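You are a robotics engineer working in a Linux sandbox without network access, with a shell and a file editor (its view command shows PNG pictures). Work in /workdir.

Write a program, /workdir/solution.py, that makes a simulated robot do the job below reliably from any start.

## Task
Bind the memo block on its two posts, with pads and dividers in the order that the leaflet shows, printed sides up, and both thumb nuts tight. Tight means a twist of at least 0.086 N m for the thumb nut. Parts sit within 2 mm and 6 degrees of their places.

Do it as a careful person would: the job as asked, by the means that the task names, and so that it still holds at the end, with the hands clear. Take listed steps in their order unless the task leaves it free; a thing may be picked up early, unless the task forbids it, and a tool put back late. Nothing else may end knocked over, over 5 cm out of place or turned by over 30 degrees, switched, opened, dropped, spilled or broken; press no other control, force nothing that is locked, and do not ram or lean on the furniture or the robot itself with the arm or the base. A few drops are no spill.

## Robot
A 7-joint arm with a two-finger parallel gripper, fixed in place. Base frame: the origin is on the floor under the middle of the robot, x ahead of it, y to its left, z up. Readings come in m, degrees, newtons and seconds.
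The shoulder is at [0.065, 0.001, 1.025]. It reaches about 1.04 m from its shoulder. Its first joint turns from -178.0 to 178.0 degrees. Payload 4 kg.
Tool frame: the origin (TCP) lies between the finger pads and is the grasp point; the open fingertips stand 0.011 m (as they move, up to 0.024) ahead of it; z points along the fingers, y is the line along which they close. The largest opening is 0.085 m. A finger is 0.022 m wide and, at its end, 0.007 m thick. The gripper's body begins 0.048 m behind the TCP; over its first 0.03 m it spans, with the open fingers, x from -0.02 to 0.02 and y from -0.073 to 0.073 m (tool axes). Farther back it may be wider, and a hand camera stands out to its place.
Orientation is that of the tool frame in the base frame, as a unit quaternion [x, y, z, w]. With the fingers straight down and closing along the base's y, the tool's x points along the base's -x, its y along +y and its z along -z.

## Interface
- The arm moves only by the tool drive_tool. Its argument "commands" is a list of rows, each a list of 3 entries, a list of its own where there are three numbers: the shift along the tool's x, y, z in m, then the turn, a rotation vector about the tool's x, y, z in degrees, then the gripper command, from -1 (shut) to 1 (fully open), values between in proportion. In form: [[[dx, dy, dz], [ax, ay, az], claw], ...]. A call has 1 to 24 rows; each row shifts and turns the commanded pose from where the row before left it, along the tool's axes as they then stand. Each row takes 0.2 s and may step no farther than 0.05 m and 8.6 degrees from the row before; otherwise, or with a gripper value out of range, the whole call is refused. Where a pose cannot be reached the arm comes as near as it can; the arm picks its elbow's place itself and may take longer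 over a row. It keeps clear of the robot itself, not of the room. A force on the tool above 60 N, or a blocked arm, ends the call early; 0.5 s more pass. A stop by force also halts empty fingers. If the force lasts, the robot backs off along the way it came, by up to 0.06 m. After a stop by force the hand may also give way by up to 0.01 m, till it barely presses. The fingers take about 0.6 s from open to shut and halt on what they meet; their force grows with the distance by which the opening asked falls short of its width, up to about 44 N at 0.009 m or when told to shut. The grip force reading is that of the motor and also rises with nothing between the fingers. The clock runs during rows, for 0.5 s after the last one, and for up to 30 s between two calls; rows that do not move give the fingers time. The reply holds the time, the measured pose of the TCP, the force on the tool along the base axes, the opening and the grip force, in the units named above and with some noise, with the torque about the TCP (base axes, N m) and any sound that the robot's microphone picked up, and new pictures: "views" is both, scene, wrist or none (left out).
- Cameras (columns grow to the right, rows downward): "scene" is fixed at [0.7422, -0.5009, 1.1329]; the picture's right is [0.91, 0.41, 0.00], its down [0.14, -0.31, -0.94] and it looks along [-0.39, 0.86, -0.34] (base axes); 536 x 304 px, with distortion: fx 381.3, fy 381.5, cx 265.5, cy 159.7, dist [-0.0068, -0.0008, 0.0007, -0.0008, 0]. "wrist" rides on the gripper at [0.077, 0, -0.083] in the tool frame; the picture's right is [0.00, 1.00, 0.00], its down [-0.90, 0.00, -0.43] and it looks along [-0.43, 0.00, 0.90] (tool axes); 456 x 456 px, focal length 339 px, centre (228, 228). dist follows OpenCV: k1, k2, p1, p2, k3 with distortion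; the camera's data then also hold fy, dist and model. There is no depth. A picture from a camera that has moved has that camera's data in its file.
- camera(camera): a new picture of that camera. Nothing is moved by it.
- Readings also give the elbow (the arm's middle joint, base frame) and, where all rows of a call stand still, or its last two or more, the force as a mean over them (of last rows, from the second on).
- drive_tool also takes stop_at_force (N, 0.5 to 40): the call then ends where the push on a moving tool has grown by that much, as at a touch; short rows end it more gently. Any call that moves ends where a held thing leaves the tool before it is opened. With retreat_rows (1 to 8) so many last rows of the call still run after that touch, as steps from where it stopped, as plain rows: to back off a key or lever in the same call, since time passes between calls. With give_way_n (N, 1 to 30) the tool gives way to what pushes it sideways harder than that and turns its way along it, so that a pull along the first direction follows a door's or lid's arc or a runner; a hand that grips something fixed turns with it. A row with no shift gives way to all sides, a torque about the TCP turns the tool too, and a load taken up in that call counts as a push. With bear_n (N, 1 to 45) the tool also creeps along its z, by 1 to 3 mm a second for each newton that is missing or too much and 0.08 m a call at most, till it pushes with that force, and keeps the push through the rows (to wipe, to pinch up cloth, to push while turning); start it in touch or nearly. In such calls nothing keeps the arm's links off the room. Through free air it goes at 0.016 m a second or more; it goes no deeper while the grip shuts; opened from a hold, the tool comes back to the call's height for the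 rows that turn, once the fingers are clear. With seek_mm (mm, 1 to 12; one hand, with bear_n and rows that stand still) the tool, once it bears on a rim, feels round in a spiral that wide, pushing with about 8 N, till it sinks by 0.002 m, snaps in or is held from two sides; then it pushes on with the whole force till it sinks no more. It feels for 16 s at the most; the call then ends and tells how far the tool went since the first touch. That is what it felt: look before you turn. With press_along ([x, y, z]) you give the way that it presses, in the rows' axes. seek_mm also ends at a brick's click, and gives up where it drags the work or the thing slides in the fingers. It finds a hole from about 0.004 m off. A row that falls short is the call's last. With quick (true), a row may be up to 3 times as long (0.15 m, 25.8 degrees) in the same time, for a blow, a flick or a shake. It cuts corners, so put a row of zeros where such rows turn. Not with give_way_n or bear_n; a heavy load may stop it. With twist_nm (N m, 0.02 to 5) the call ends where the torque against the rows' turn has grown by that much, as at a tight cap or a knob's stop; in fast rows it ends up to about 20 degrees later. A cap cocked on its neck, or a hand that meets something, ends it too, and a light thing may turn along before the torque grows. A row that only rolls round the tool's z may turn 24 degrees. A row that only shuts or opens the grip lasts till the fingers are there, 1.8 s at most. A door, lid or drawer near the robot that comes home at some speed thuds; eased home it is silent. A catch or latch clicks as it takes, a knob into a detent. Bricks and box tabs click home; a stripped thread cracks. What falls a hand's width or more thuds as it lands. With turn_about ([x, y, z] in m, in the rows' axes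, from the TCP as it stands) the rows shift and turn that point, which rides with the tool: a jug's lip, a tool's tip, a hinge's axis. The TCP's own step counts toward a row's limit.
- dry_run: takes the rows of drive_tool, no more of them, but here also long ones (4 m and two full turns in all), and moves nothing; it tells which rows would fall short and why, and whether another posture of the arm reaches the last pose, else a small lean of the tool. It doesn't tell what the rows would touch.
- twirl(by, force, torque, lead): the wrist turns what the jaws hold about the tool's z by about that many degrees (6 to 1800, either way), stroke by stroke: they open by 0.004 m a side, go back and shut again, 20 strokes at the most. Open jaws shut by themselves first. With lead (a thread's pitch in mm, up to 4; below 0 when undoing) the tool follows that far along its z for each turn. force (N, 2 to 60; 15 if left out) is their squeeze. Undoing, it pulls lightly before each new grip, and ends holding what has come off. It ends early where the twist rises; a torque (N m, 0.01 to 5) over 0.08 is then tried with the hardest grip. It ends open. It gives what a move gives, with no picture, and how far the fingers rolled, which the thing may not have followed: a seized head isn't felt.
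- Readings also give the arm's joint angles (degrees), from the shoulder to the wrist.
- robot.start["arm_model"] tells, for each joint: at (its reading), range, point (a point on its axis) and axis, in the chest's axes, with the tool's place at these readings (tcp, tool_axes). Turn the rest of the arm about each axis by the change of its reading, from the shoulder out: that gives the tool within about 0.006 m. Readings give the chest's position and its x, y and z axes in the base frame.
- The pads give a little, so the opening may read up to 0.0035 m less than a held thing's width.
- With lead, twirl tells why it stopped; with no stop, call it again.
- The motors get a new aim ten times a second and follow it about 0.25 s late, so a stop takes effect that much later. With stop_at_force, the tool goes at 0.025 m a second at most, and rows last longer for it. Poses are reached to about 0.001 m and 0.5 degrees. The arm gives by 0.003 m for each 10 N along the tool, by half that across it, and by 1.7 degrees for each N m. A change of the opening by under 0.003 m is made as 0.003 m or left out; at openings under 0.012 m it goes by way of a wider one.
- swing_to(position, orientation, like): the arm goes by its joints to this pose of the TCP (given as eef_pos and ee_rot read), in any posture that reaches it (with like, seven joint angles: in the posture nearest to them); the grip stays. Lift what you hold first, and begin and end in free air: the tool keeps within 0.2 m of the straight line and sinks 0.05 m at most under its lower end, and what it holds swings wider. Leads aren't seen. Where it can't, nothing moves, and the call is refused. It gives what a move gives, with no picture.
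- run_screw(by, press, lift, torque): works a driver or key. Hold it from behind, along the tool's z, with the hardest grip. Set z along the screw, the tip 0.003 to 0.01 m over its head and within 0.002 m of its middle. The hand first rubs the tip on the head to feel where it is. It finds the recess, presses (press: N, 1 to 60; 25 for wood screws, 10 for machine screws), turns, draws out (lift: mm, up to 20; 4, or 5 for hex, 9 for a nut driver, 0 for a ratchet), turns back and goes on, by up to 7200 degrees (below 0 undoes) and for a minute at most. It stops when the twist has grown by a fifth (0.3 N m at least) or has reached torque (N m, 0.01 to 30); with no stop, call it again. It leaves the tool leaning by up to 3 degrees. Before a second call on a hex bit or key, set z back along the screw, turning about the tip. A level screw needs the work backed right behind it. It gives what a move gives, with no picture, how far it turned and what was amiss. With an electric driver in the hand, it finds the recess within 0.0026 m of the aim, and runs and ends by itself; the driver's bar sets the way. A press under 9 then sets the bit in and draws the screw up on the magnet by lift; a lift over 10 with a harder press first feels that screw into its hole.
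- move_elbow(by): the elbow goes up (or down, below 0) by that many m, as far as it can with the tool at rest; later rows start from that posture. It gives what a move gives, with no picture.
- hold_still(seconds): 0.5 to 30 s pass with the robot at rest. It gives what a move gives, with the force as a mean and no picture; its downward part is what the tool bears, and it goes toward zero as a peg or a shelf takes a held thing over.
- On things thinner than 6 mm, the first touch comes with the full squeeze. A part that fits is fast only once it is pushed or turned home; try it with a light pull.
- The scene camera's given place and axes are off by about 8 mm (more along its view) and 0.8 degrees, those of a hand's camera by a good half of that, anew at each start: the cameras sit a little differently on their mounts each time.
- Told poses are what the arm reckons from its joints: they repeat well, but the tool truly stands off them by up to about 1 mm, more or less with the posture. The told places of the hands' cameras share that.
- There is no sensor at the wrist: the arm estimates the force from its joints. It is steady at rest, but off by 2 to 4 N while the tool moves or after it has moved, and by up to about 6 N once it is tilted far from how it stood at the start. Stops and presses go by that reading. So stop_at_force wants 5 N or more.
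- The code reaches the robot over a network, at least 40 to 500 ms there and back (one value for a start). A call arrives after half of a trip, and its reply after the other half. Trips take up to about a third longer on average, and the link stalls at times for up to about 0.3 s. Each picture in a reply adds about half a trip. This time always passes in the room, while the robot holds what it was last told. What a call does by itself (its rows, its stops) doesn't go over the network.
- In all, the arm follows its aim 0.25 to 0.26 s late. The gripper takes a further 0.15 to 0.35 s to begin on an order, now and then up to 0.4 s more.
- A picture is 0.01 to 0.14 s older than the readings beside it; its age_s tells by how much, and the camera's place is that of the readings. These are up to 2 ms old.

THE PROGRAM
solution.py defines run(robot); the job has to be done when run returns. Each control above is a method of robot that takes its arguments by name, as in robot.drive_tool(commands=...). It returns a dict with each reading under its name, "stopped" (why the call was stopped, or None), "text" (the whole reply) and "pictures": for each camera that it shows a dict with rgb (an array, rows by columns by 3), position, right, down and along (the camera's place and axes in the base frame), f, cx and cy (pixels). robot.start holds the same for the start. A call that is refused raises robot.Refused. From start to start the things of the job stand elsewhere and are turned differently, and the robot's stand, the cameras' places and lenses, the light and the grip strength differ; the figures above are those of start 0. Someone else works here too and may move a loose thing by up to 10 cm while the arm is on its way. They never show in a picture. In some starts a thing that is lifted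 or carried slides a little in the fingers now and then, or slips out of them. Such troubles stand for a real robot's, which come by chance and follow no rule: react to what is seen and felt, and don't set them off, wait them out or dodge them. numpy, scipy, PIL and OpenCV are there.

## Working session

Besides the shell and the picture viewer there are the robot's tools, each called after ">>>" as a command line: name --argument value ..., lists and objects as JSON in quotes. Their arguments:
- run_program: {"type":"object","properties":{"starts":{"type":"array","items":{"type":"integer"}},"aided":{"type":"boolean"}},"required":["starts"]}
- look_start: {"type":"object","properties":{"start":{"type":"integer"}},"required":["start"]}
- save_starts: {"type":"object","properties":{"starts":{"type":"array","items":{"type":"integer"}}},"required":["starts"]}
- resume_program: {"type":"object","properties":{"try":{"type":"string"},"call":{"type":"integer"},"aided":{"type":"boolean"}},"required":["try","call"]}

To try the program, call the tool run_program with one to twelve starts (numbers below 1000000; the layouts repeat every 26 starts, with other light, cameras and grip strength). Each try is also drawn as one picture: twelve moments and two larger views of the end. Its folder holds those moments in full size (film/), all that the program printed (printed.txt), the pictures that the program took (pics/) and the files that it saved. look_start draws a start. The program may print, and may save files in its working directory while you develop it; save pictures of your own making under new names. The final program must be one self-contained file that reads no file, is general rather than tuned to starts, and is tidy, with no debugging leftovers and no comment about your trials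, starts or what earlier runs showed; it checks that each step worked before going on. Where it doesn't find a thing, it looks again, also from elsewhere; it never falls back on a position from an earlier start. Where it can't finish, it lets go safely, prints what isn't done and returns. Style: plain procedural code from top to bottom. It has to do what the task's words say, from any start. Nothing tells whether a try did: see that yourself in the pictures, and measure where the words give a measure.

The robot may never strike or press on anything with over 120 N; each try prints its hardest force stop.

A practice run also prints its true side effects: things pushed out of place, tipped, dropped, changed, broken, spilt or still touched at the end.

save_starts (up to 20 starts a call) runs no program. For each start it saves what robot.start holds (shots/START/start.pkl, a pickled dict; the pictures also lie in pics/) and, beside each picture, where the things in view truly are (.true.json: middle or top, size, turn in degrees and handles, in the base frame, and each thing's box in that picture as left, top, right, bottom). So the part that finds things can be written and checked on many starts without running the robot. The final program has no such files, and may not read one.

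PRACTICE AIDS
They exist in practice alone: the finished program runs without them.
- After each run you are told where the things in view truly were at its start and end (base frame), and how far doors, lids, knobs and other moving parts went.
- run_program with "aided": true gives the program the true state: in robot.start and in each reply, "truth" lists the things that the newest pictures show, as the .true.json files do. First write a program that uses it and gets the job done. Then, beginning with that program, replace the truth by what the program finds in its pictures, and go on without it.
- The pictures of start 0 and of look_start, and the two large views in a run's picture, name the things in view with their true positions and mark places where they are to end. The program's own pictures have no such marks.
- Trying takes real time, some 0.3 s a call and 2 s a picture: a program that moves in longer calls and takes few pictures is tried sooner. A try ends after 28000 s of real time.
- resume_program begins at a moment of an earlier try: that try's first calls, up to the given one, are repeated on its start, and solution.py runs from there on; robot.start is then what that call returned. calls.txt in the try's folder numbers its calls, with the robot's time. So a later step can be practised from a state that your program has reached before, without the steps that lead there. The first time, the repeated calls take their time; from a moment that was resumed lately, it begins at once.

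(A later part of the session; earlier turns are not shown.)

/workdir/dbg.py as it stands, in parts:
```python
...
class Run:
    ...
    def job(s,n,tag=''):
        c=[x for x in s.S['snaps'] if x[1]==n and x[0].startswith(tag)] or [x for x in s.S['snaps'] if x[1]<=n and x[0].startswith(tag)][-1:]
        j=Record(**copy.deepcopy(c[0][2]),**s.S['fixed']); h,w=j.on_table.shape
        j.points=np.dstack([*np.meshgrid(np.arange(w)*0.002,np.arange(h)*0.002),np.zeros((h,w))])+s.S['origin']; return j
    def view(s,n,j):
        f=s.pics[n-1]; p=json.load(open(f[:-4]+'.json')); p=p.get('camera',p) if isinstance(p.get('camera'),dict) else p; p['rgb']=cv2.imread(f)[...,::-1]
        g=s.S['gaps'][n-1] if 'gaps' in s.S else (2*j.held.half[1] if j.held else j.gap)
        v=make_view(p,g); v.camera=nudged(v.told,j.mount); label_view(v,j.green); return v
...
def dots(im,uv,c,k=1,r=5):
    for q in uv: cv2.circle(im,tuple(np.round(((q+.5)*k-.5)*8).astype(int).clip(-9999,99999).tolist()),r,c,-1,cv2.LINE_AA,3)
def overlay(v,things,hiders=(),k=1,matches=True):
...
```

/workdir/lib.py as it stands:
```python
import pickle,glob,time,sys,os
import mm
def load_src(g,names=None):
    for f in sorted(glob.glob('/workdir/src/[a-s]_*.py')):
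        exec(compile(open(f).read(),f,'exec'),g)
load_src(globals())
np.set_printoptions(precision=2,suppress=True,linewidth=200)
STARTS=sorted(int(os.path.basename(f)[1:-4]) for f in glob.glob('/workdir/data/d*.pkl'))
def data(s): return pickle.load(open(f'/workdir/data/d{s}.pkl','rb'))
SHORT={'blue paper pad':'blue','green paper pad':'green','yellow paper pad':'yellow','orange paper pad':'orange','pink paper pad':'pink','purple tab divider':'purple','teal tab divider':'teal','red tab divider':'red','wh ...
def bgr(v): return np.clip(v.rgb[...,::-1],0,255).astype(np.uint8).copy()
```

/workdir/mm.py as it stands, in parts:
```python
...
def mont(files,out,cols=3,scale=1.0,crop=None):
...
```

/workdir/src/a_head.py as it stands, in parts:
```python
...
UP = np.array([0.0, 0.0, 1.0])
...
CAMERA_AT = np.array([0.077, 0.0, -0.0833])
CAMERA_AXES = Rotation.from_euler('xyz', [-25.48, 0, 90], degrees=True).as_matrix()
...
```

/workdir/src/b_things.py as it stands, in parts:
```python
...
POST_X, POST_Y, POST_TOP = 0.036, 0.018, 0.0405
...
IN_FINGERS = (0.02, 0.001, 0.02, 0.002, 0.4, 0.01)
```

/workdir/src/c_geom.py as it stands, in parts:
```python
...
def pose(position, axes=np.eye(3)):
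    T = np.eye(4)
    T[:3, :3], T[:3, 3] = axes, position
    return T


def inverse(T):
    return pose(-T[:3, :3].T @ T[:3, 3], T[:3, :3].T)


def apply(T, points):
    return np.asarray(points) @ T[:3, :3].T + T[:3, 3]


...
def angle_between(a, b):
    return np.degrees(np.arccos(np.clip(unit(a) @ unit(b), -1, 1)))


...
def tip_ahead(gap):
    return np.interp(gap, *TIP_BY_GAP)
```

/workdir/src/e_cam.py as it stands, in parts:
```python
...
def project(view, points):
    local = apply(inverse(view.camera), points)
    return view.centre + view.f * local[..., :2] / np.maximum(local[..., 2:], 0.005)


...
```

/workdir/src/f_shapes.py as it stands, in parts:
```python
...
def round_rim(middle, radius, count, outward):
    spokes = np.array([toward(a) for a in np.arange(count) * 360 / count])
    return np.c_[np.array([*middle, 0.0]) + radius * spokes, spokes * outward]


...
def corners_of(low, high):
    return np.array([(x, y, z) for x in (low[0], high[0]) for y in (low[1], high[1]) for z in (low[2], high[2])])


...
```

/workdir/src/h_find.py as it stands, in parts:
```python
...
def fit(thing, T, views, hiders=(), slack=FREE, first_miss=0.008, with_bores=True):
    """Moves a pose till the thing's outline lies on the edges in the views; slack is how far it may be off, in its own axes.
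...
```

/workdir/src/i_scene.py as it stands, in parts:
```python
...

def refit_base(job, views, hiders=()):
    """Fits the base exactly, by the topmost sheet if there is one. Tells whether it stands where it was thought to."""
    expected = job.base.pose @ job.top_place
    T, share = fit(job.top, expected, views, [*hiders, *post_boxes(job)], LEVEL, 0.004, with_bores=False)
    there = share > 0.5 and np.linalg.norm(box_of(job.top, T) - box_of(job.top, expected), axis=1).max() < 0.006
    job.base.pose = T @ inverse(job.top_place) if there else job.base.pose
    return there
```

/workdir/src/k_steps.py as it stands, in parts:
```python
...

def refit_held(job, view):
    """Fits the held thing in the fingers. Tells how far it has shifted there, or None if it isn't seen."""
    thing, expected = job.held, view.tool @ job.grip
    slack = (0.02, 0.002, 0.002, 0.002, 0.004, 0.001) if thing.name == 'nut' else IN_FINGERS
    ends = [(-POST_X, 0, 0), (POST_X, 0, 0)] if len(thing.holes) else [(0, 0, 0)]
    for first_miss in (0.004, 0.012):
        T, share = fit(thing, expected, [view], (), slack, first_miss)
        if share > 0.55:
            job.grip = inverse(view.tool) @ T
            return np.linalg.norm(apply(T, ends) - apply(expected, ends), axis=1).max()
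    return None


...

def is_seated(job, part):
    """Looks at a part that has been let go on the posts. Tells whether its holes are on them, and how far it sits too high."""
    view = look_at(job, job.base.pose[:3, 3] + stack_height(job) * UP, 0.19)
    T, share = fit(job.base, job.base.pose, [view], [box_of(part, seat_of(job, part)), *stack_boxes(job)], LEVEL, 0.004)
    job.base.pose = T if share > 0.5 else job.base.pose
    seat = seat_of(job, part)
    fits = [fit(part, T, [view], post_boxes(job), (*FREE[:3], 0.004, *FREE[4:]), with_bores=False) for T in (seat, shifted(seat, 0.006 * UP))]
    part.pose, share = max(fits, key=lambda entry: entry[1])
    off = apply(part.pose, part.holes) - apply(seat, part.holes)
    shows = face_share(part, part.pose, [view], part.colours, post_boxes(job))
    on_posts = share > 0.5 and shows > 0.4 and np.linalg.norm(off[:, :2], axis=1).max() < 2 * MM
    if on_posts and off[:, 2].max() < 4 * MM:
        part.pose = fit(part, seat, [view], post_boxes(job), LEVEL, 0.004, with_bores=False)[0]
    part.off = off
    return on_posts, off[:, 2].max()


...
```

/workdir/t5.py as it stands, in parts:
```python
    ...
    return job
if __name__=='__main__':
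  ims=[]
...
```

View /workdir/tmp/m.png

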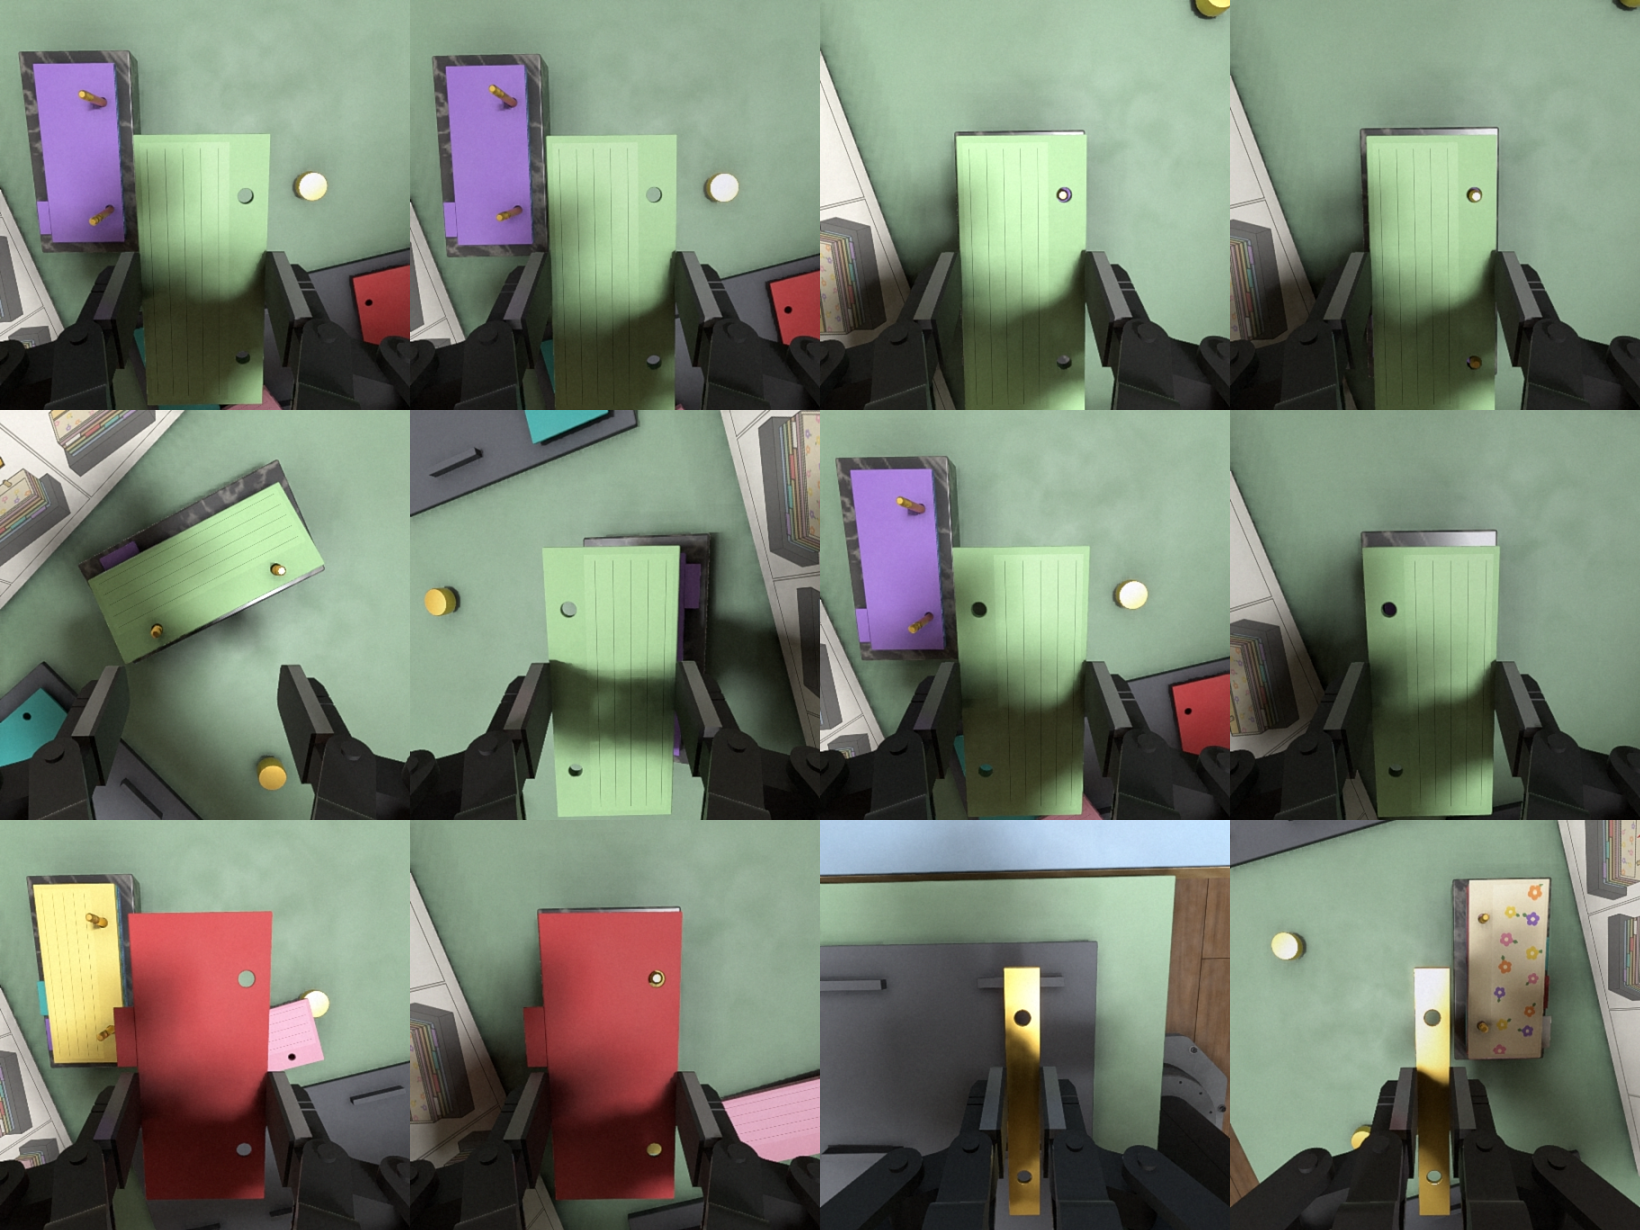

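```bash
cd /workdir; cat > tips.py <<'E'
from dbg import *
def tips(r,n,tag,k=6,w=22):
    j=r.job(n+1) ; j0=r.job(n,tag); v=r.view(n,j0); out=[]
    S=r.S['snaps']; idx=[i for i,x in enumerate(S) if x[1]==n and x[0].startswith(tag)][0]
    B=S[idx+1][2]['base'].pose
    for x in (POST_X,-POST_X):
        c=project(v,apply(B,(x,POST_Y,POST_TOP))); x0,y0=np.round(c).astype(int)-w
        im=cv2.copyMakeBorder(bgr(v),50,50,50,50,0)[y0+50:y0+50+2*w,x0+50:x0+50+2*w]
        im=np.clip(255*(im/max(im.max(),1))**0.7,0,255).astype(np.uint8)
        im=cv2.resize(im,None,fx=k,fy=k,interpolation=cv2.INTER_CUBIC)
        for rad,z,col in((.00165,POST_TOP,(0,0,255)),(.0025,POST_TOP-.004,(255,0,0))):
            dots(im,project(v,apply(B,round_rim((x,POST_Y),rad,12,1)[:,:3]+z*UP))-[x0,y0],col,k,10)
        cv2.putText(im,str(n),(3,14),0,.5,(0,255,255),1); out.append(im)
    return out
if __name__=='__main__':
    r=Run(sys.argv[1]); ims=[]
    for a in sys.argv[2:]:
        ims+=tips(r,int(a[1:]),{'b':'refit_base','h':'refit_held','s':'is_seated'}[a[0]])
    mm.mont(ims,'tmp/m.png',6,1.0)
E
awk '$1>=454 && $1<=632' runs/018_start104/log.txt | cut -c1-120 | grep "refit\|feel"; python3 tips.py start104 b13 h14 h15 b27 h28 h29 b76 h77 h78 b79 h80 h81
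```

```text
  470 v74   feel_toward (119.2 429.1 771.5 y131.7 t14.1) -> -0.59m  z770.9
  474 v75   refit_held  -> 0.48m (10.4 -0.0 19.5 y179.7 t13.9) gap51.9 F20
  482 v76    refit_held  -> 0.21m (10.4 -0.0 19.6 y179.7 t14.1) gap51.9 F21
  482 v76    refit_base [] -> True (394.8 421.4 766.2 y118.1 t0.0)
  490 v77    refit_held  -> 0.07m (10.4 -0.1 19.5 y179.7 t14.1) gap51.9 F21
  492 v77   feel_toward (387.2 433.9 819.3 y-61.8 t13.9) -> 4.67m  z824.0
  493 v78   refit_held  -> 0.16m (10.4 -0.0 19.5 y179.7 t13.9) gap51.9 F21
  497 v79    refit_held  -> 0.06m (10.4 -0.0 19.5 y179.7 t13.8) gap51.9 F21
  497 v79    refit_base [] -> True (394.7 421.6 766.2 y118.1 t0.0)
  505 v80    refit_held  -> 0.07m (10.4 -0.0 19.5 y179.7 t13.9) gap51.9 F22
  506 v80   feel_toward (387.4 434.0 819.8 y-62.1 t13.7) -> 4.49m touch z824.3
  507 v81   refit_held  -> 0.68m (10.4 0.0 19.1 y179.8 t13.4) gap51.9 F21
  511 v82    refit_held  -> 0.66m (10.4 -0.0 19.5 y179.7 t13.9) gap51.9 F21
  511 v82    refit_base [] -> True (394.9 421.0 766.2 y118.1 t0.0)
  519 v83    refit_held  -> 0.05m (10.4 -0.0 19.5 y179.8 t13.9) gap51.9 F21
  521 v83   feel_toward (387.7 434.2 820.2 y-62.3 t13.6) -> 3.38m touch z823.6
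  521 v84   refit_held  -> 0.82m (10.4 0.1 19.0 y179.8 t13.3) gap51.9 F21
  526 v85    refit_held  -> 0.81m (10.5 -0.0 19.4 y179.7 t14.0) gap51.9 F21
  528 v85    feel_toward (311.5 338.5 764.4 y-60.1 t13.3) -> -0.70m  z763.7
  548 v87   feel_toward (313.7 332.7 762.6 y119.6 t13.9) -> -0.86m  z761.7
  553 v88   refit_held  -> 1.35m (-13.3 0.0 18.7 y-0.0 t13.8) gap51.9 F20
  555 v89    refit_held  -> 0.13m (-13.2 0.0 18.6 y-0.0 t13.9) gap51.9 F20
  555 v89    refit_base [] -> True (394.8 420.7 766.2 y118.2 t0.0)
  563 v90    refit_held  -> 0.10m (-13.2 0.0 18.7 y-0.1 t13.9) gap51.9 F21
  566 v90   feel_toward (389.9 427.0 825.2 y118.4 t13.9) -> -0.49m  z824.7
  566 v91   refit_held  -> 0.87m (-13.1 -0.1 18.2 y-0.1 t13.3) gap51.9 F20
  592 v94   feel_toward (146.1 734.6 772.8 y25.7 t11.8) -> 0.39m  z773.3
  597 v95   refit_held  -> 0.98m (-4.6 0.1 17.6 y0.2 t21.7) gap51.9 F21
  601 v96    refit_held  -> 0.19m (-4.7 0.1 17.7 y0.2 t21.6) gap51.9 F20
  601 v96    refit_base [] -> True (394.9 420.6 766.2 y118.0 t0.0)
  609 v97    refit_held  -> 0.09m (-4.7 0.1 17.7 y0.2 t21.5) gap51.9 F21
  611 v97   feel_toward (395.6 418.4 823.9 y118.3 t21.8) -> 5.10m touch z829.0
  612 v98   refit_held  -> 0.53m (-4.6 0.1 17.6 y0.2 t22.2) gap51.9 F21
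  615 v99    refit_held  -> 0.28m (-4.7 0.1 17.8 y0.2 t22.1) gap51.9 F21
  615 v99    refit_base [] -> True (394.7 420.3 766.2 y118.0 t0.0)
  623 v100   refit_held  -> 0.32m (-4.6 0.1 17.6 y0.2 t22.0) gap51.9 F20
  624 v100  feel_toward (395.6 417.5 824.0 y118.0 t22.2) -> 0.01m  z824.0
  625 v101  refit_held  -> 0.20m (-4.6 0.1 17.7 y0.2 t22.2) gap51.9 F20
```

View /workdir/tmp/m.png

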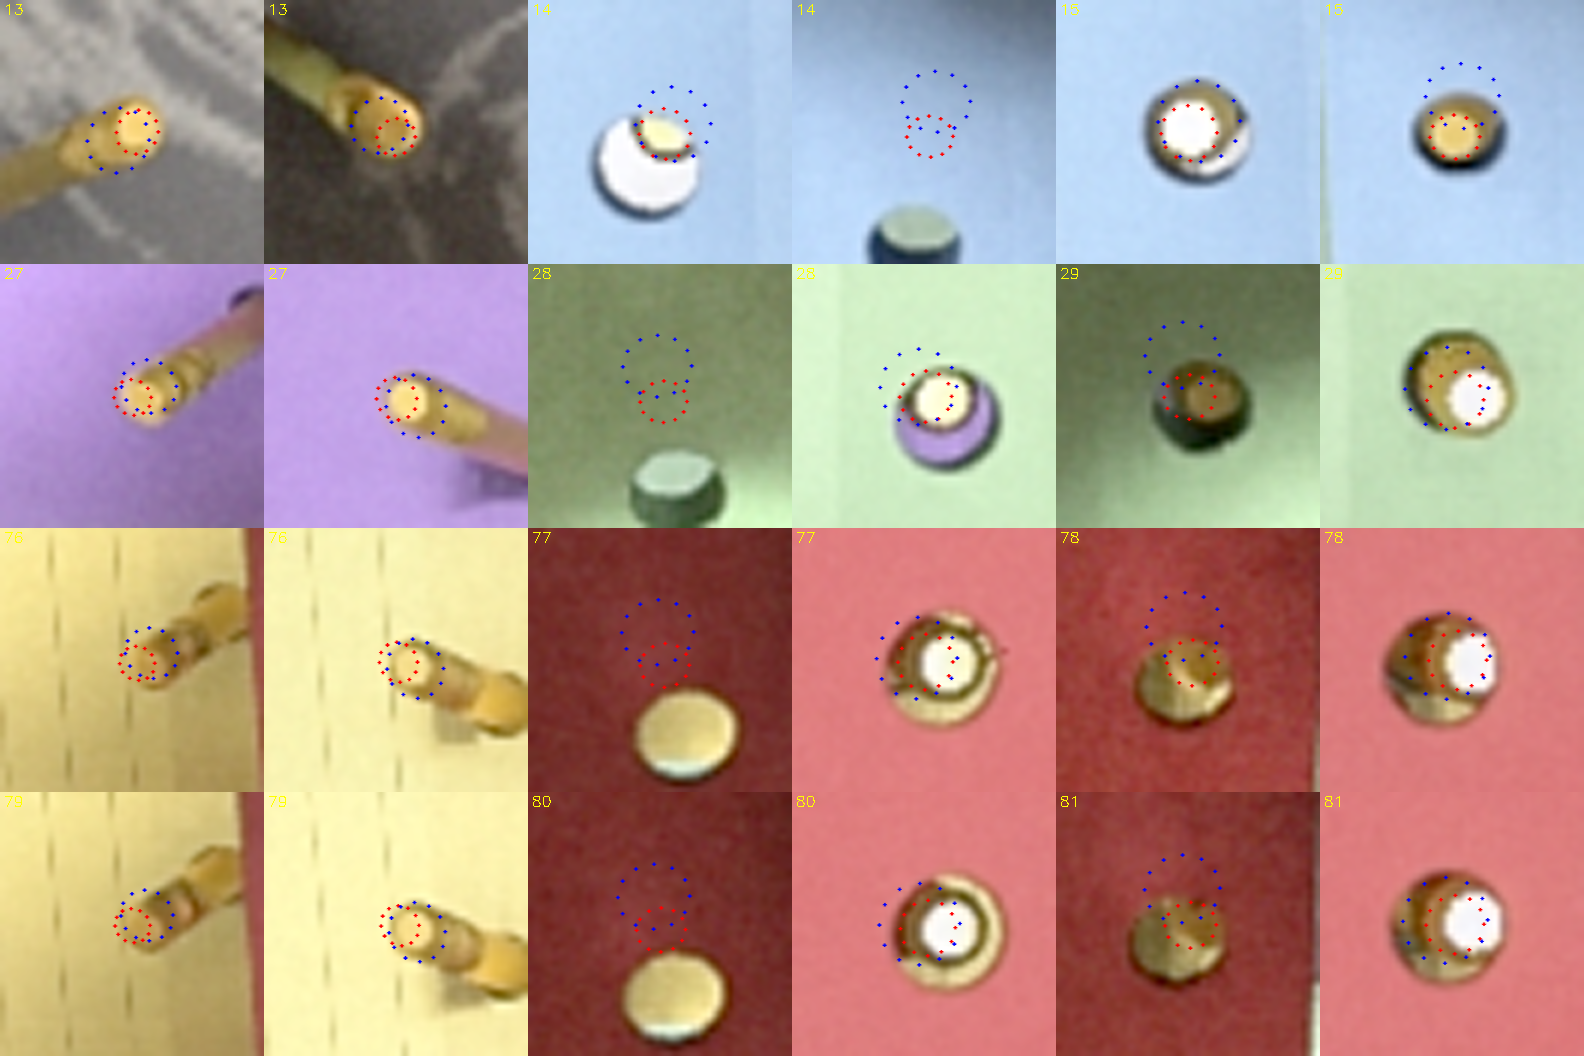

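```bash
cd /workdir; python3 - <<'E'
from dbg import *
for nm in('start104','start107'):
    r=Run(nm); last=None
    for tag,n,j in r.S['snaps']:
        s=' '.join('None' if t.pose is None else '(%.0f %.0f %.0f t%.0f)'%(*(t.pose[:3,3]*1000),angle_between(t.pose[:3,2],UP)) for t in j['loose'] if t.name=='nut')
        if s!=last: print(nm,n,s); last=s
r=Run('start104'); ims=[]
for n in(126,127):
    j=r.job(n,'refit_held'); v=r.view(n,j); T,sh=fit(j.held,v.tool@j.grip,[v],(),IN_FINGERS,.004); print(sh)
    ims.append(overlay(v,[(j.held,T)],[np.zeros((8,3))],k=2)[250:,250:700])
mm.mont(ims,'tmp/m.png',2,1)
E
grep -n "nut\|60 N\|SHORT\|ODD" runs/018_start107/log.txt | cut -c1-250 | head -24
```

```text
start104 0 None None
start104 9 (358 233 753 t9) (234 365 756 t9)
start104 10 (358 233 753 t9) (235 364 751 t2)
start104 34 (358 233 753 t9) (228 363 743 t3)
start104 35 (358 233 753 t9) (216 351 735 t7)
start104 47 (358 233 753 t9) (227 361 735 t16)
start104 48 (358 233 753 t9) (229 353 735 t0)
start104 86 (360 228 742 t5) (221 365 738 t15)
start104 87 (360 228 742 t5) (227 360 744 t0)
start104 110 (360 228 742 t5) (228 359 742 t4)
start104 111 (360 228 742 t5) (223 353 742 t0)
start104 129 (360 228 742 t5) (226 362 736 t19)
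start104 130 (360 228 742 t5) (227 355 733 t26)
start104 132 (362 225 735 t25) (228 362 742 t4)
start104 133 (362 225 735 t25) (227 362 743 t1)
start104 134 (362 225 735 t25) (227 362 742 t3)
start104 135 (362 225 735 t25) (228 362 742 t4)
start104 136 (362 225 735 t25) (228 362 743 t3)
start104 137 (362 225 735 t25) (228 360 745 t2)
start104 139 (362 225 738 t9) (224 363 734 t13)
start104 140 (362 225 738 t9) (229 359 745 t3)
start104 142 (362 224 733 t4) (227 362 741 t4)
start104 143 (362 224 733 t4) (228 360 745 t2)
start104 145 (363 222 729 t25) (228 362 742 t3)
start104 146 (363 222 729 t25) (228 361 745 t2)
start104 148 (364 220 724 t23) (228 362 743 t4)
start104 149 (364 220 724 t23) (228 360 744 t2)
start104 151 (366 219 720 t25) (228 362 743 t5)
start104 152 (366 219 720 t25) (228 360 744 t2)
start104 154 (366 216 715 t25) (228 362 742 t4)
start104 155 (366 216 715 t25) (229 359 744 t5)
start104 157 (367 214 709 t26) (228 362 742 t3)
start104 158 (367 214 709 t26) (229 355 741 t5)
start107 0 None None
start107 9 (253 392 755 t9) (419 318 756 t11)
start107 17 (592 440 755 t0) (408 318 740 t6)
start107 31 (320 730 763 t4) (408 318 740 t6)
start107 38 (254 393 754 t9) (424 306 736 t0)
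start107 39 (251 389 745 t8) (424 306 736 t0)
start107 77 (412 320 740 t4) (424 306 736 t0)
start107 94 (247 395 740 t0) (432 313 736 t0)
start107 95 (250 394 740 t0) (423 317 740 t17)
start107 113 (239 385 724 t26) (424 306 736 t5)
start107 114 (516 542 724 t0) (488 552 736 t0)
start107 130 (239 399 735 t7) (488 552 736 t0)
start107 142 (262 387 726 t23) (488 552 736 t0)
start107 143 (265 393 742 t8) (488 552 736 t0)
start107 166 (252 392 744 t3) (488 552 736 t0)
start107 167 (252 392 752 t0) (488 552 736 t0)
start107 168 (488 552 736 t0)
start107 169 (488 552 736 t0) (200 444 753 t0)
start107 170 (488 552 736 t0) (201 444 744 t1)
start107 171 (488 552 736 t0) (200 445 744 t0)
start107 172 (488 552 736 t0) (200 445 744 t3)
start107 173 (488 552 736 t0) (200 445 744 t1)
start107 174 (488 552 736 t0) (200 444 744 t2)
start107 175 (488 552 736 t0) (200 444 744 t1)
start107 176 (488 552 736 t0) (200 445 744 t2)
start107 177 (488 552 736 t0) (200 445 744 t1)
start107 179 (488 552 736 t0) (200 444 744 t1)
start107 180 (488 552 736 t0) (200 445 744 t3)
start107 181 (488 552 736 t0) (207 445 744 t16)
start107 182 (488 552 736 t0) (201 444 744 t3)
start107 183 (488 552 736 t0) (201 444 752 t0)
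start107 184 (488 552 736 t0)
start107 185 (488 552 736 t0) (200 444 754 t0)
start107 186 (488 552 736 t0) (203 445 748 t2)
start107 187 (488 552 736 t0) (202 445 753 t0)
start107 188 (488 552 736 t0)
1.0
0.41379310344827586
4:   19 v5    ODD [60.0, -9.4, 5.7, 136.6, -3.5, -11.3, 4.1] bend -12 roll 0
164:  514 v75    SHORT stopped in row 5: the held thing left the tool; the commanded pose is now the measured one want (292.0 391.3 898.7 y-14.2 t14.0) at (575.2 262.4 831.3 y-33.4 t14.3) [37.9, 44.4, 7.2, 83.8, 10.9, 46.3, -73.5]
237:  737 v109  SHORT stopped in row 3: the held thing left the tool; the commanded pose is now the measured one want (362.4 463.7 822.4 y-14.1 t8.9) at (361.6 460.2 820.1 y-14.1 t8.9) [61.4, 44.7, -0.3, 84.3, 11.7, 50.0, -83.2]
277:  854 v128   SHORT stopped in row 6: the force on the tool passed its limit at 60 N (the readings are from after the stop); the commanded pose is now the measured one want (387.1 331.5 765.2 y-14.4 t10.9) at (386.9 331.8 773.2 y-14.3 t10.7) [53.4
308:  942 v140   SHORT stopped in row 6: the held thing left the tool; the commanded pose is now the measured one want (291.7 392.6 900.6 y-14.5 t14.2) at (140.5 443.0 817.7 y103.7 t15.5) [56.8, 34.3, -30.3, 119.3, 49.3, 21.0, -22.4]
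335: 1019 v150  SHORT stopped in row 5: the held thing left the tool; the commanded pose is now the measured one want (553.9 116.5 808.3 y72.0 t14.3) at (554.2 116.2 801.6 y72.1 t14.3) [-24.5, 52.5, -50.0, 98.6, 39.3, 41.1, 32.8]
373: 1112 v165 pick_up nut True
374: 1115 v166  best_grasp nut -> plan(spin45 lean15 shift0 depth5.7 cost7.1 roll-22 INDIRECT) (252.0 392.4 744.5 y-0.1 t3.2) sh1.00
375: 1118 v167  best_grasp nut -> plan(spin60 lean0 shift0 depth9.5 cost0.0 roll-4 direct) (252.4 392.1 751.7 y0.0 t0.0) sh1.00
379: 1129 v168   parking_pose nut -> (200.6 444.1 767.4 y59.8 t0.2) 
384: 1138 v169 pick_up nut True
385: 1140 v170  best_grasp nut -> None (200.5 444.5 743.7 y-0.0 t0.9) sh1.00
386: 1140 v170  drag_nearer nut
389: 1140 v170 pick_up nut True
390: 1143 v171  best_grasp nut -> None (200.5 444.6 743.9 y0.0 t0.3) sh1.00
391: 1143 v171  drag_nearer nut
394: 1143 v171 pick_up nut True
395: 1146 v172  best_grasp nut -> None (200.4 444.5 743.7 y-0.0 t3.0) sh1.00
396: 1146 v172  drag_nearer nut
399: 1146 v172 pick_up nut True
400: 1148 v173  best_grasp nut -> None (200.5 444.5 743.7 y0.0 t1.0) sh1.00
401: 1148 v173  drag_nearer nut
404: 1148 v173 pick_up nut True
405: 1151 v174  best_grasp nut -> None (200.5 444.5 743.9 y-0.0 t1.9) sh1.00
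```

View /workdir/tmp/m.png

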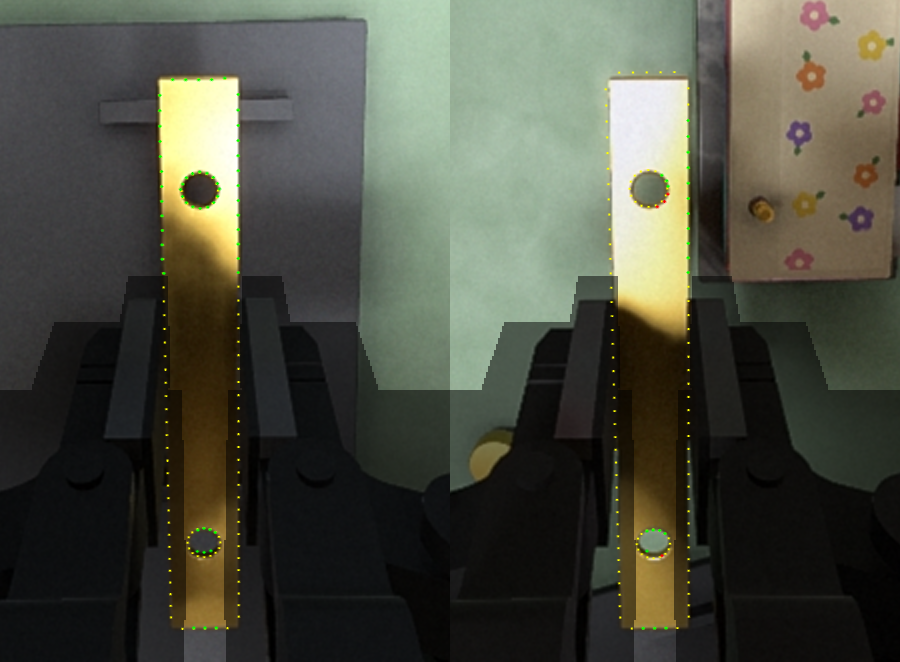

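```bash
cd /workdir; sed -n '160,170p;232,242p;266,280p;304,312p;331,338p;373,384p' runs/018_start107/log.txt | cut -c1-175; python3 - <<'E'
from dbg import *
r=Run('start107')
ims=[cv2.imread(r.pics[n-1]) for n in (75,76,126,127,128,129,166,167,168,169)]
mm.mont(ims,'tmp/m.png',5,0.75)
E
```

```text
  512 v75   refit_held  -> 0.62m (-4.8 -0.1 17.3 y0.3 t14.0) gap52.2 F42
  512 v75  pick_up -> True gap52.2 F42
  512 v75  thread_on
  512 v75   hover_over_posts
  514 v75    SHORT stopped in row 5: the held thing left the tool; the commanded pose is now the measured one want (292.0 391.3 898.7 y-14.2 t14.0) at (575.2 262.4 831.3 y-33.
  514 v75   hover_over_posts -> False 
  514 v75   set_down
  517 v75   set_down -> None 
  517 v75  thread_on -> False 
  517 v75  pick_up white True
  517 v75   look_for white
  709 v106   refit_base [] -> True (359.4 461.9 766.3 y-14.5 t0.0)
  718 v107   refit_held  -> 1.16m (-5.1 0.1 18.3 y0.4 t9.7) gap52.2 F37
  727 v108   refit_held  -> 1.29m (-5.1 0.3 17.5 y0.6 t8.9) gap52.2 F37
  735 v109   refit_held  -> 0.55m (-5.1 0.2 17.9 y0.6 t9.3) gap52.2 F37
  735 v109  hover_over_posts -> True 
  737 v109  SHORT stopped in row 3: the held thing left the tool; the commanded pose is now the measured one want (362.4 463.7 822.4 y-14.1 t8.9) at (361.6 460.2 820.1 y-14.1 
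  737 v109  feel_toward (362.4 463.7 822.4 y-14.1 t8.9) -> -2.26m  z820.1
  738 v110  refit_held  -> None (-5.1 0.2 17.9 y0.6 t9.3) gap45.5 F0
  740 v110  hover_over_posts
  742 v110  hover_over_posts -> False 
  742 v110  set_down
  814 v122   refit_held  -> 2.64m (-6.0 0.2 16.8 y0.8 t10.2) gap52.2 F38
  823 v123   refit_held  -> 1.09m (-5.7 -0.0 16.1 y1.3 t10.5) gap52.2 F38
  826 v124   refit_held  -> 4.73m (-6.4 -0.3 18.7 y0.1 t13.7) gap52.2 F38
  826 v124   refit_base [] -> True (359.2 461.6 766.3 y-14.6 t0.0)
  834 v125   refit_held  -> 2.71m (-6.2 0.0 17.2 y0.5 t11.9) gap52.2 F38
  840 v126   refit_held  -> 0.81m (-6.1 0.2 17.1 y0.7 t10.9) gap52.2 F38
  848 v127   refit_held  -> None (-6.1 0.2 17.1 y0.7 t10.9) gap52.2 F38
  848 v127  hover_over_posts -> False 
  848 v127  set_down
  848 v127   parking_pose white -> (387.1 331.5 760.2 y-14.4 t10.9) 
  852 v128   refit_held  -> 3.53m (-6.4 -0.3 18.8 y-0.0 t13.4) gap52.2 F38
  854 v128   SHORT stopped in row 6: the force on the tool passed its limit at 60 N (the readings are from after the stop); the commanded pose is now the measured one want (38
  854 v128   feel_toward (387.1 331.5 765.2 y-14.4 t10.9) -> 8.01m  z773.2
  857 v128  set_down -> None 
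  857 v128 thread_on -> False 
  940 v140  refit_held  -> 1.02m (-5.2 -0.2 17.1 y0.1 t14.2) gap52.2 F41
  940 v140 pick_up -> True gap52.2 F41
  940 v140 thread_on
  940 v140  hover_over_posts
  942 v140   SHORT stopped in row 6: the held thing left the tool; the commanded pose is now the measured one want (291.7 392.6 900.6 y-14.5 t14.2) at (140.5 443.0 817.7 y103.
  942 v140  hover_over_posts -> False 
  942 v140  set_down
  944 v140  set_down -> None 
  944 v140 thread_on -> False 
 1002 v148 pick_up cover True
 1006 v149  best_grasp cover -> plan(spin0 lean14 shift0 depth3.7 cost1.3 roll69 direct) (546.2 93.4 758.2 y72.1 t0.4) sh1.00
 1009 v150  best_grasp cover -> plan(spin0 lean14 shift24 depth5.3 cost1.7 roll67 direct) (546.1 93.2 758.4 y72.1 t0.4) sh0.97
 1016 v150  feel_toward (553.9 116.5 776.3 y72.0 t14.3) -> -0.64m  z775.7
 1019 v150  SHORT stopped in row 5: the held thing left the tool; the commanded pose is now the measured one want (553.9 116.5 808.3 y72.0 t14.3) at (554.2 116.2 801.6 y72.1 t
 1019 v150  set_down
 1022 v150  set_down -> None 
 1022 v150 pick_up -> False gap61.6 F0
 1112 v165 pick_up nut True
 1115 v166  best_grasp nut -> plan(spin45 lean15 shift0 depth5.7 cost7.1 roll-22 INDIRECT) (252.0 392.4 744.5 y-0.1 t3.2) sh1.00
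 1118 v167  best_grasp nut -> plan(spin60 lean0 shift0 depth9.5 cost0.0 roll-4 direct) (252.4 392.1 751.7 y0.0 t0.0) sh1.00
 1124 v167  feel_toward (252.4 392.3 766.1 y60.0 t0.0) -> -0.26m  z765.8
 1129 v168  refit_held  -> None (-0.1 -0.1 14.1 y59.8 t0.2) gap22.0 F42
 1129 v168  set_down
 1129 v168   parking_pose nut -> (200.6 444.1 767.4 y59.8 t0.2) 
 1132 v169   refit_held  -> None (-0.1 -0.1 14.1 y59.8 t0.2) gap22.0 F42
 1134 v169   feel_toward (200.6 444.1 767.9 y59.8 t0.2) -> -0.51m  z767.4
 1138 v169  set_down -> None 
 1138 v169 pick_up -> False gap31.5 F0
 1138 v169 pick_up nut True
```

View /workdir/tmp/m.png

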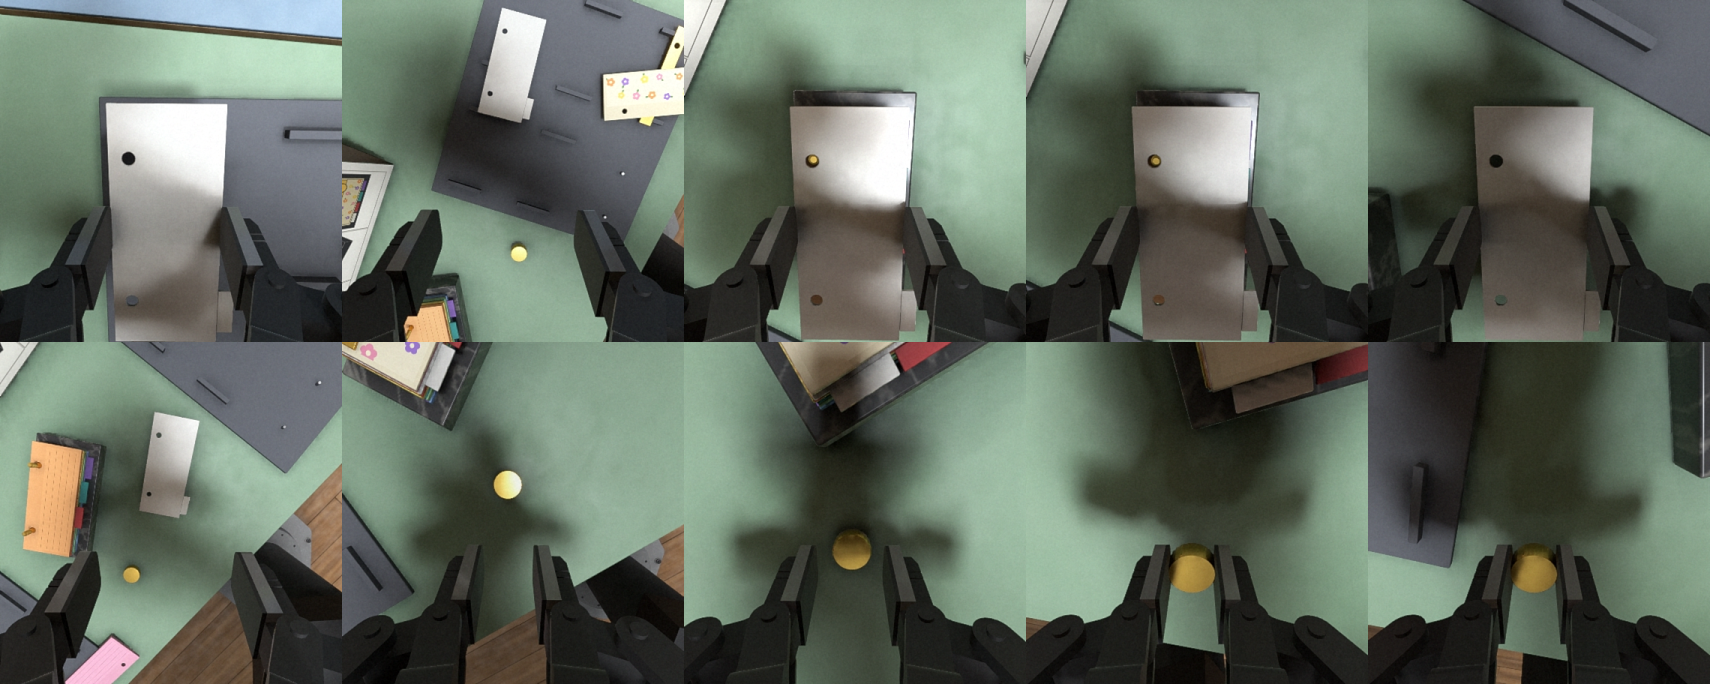

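```bash
cd /workdir; cat > tmp/fb.py <<'E'
from dbg import *
def fb(gap):
    tip, inner = tip_ahead(gap), gap / 2
    boxes = [corners_of((-0.011, inner, tip - 0.038), (0.011, inner + 0.007, tip)),
             corners_of((-0.011, inner + 0.007, tip - 0.045), (0.011, inner + 0.018, tip - 0.019)),
             corners_of((-0.017, inner + 0.001, tip - 0.075), (0.017, inner + 0.024, tip - 0.045))]
    return boxes + [box * [1, -1, 1] for box in boxes]
ims=[]
for nm,ns in(('start107',(76,129,128,167,168)),('start104',(127,))):
    r=Run(nm)
    for n in ns:
        j=r.job(n); v=r.view(n,j); im=np.clip(255*(bgr(v)/255.)**0.5,0,255).astype(np.uint8); im=cv2.resize(im,None,fx=1.5,fy=1.5)
        for b in fb(v.gap):
            q=project(v,apply(v.camera@inverse(pose(CAMERA_AT,CAMERA_AXES)),b)); cv2.polylines(im,[cv2.convexHull(((q+.5)*1.5).astype(np.int32))],True,(0,255,255),1)
        cv2.putText(im,'%.0f'%(v.gap*1000),(3,360),0,.6,(0,0,255),2); ims.append(im[340:])
mm.mont(ims,'tmp/m.png',2,1)
E
PYTHONPATH=. python3 tmp/fb.py
```

```text
Traceback (most recent call last):
  File "/workdir/tmp/fb.py", line 1, in <module>
    from dbg import *
  File "/workdir/dbg.py", line 1, in <module>
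    from lib import *
  File "/workdir/lib.py", line 2, in <module>
    import mm
  File "/workdir/mm.py", line 1, in <module>
    import sys,cv2,numpy as np
ModuleNotFoundError: No module named 'cv2'
```

View /workdir/tmp/m.png

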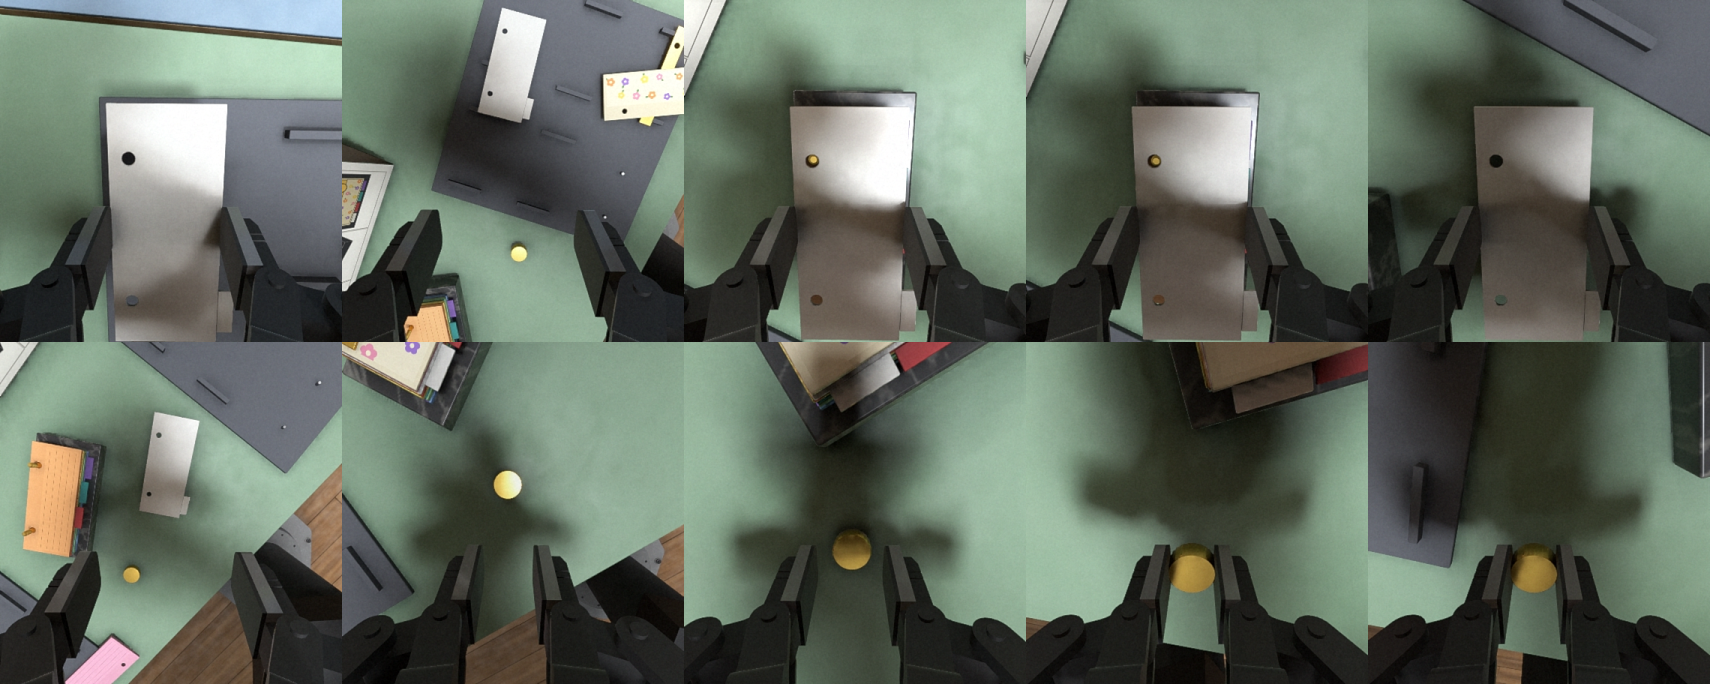

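```bash
cd /workdir; python3 - < tmp/fb.py && echo done
```

```text
done
```

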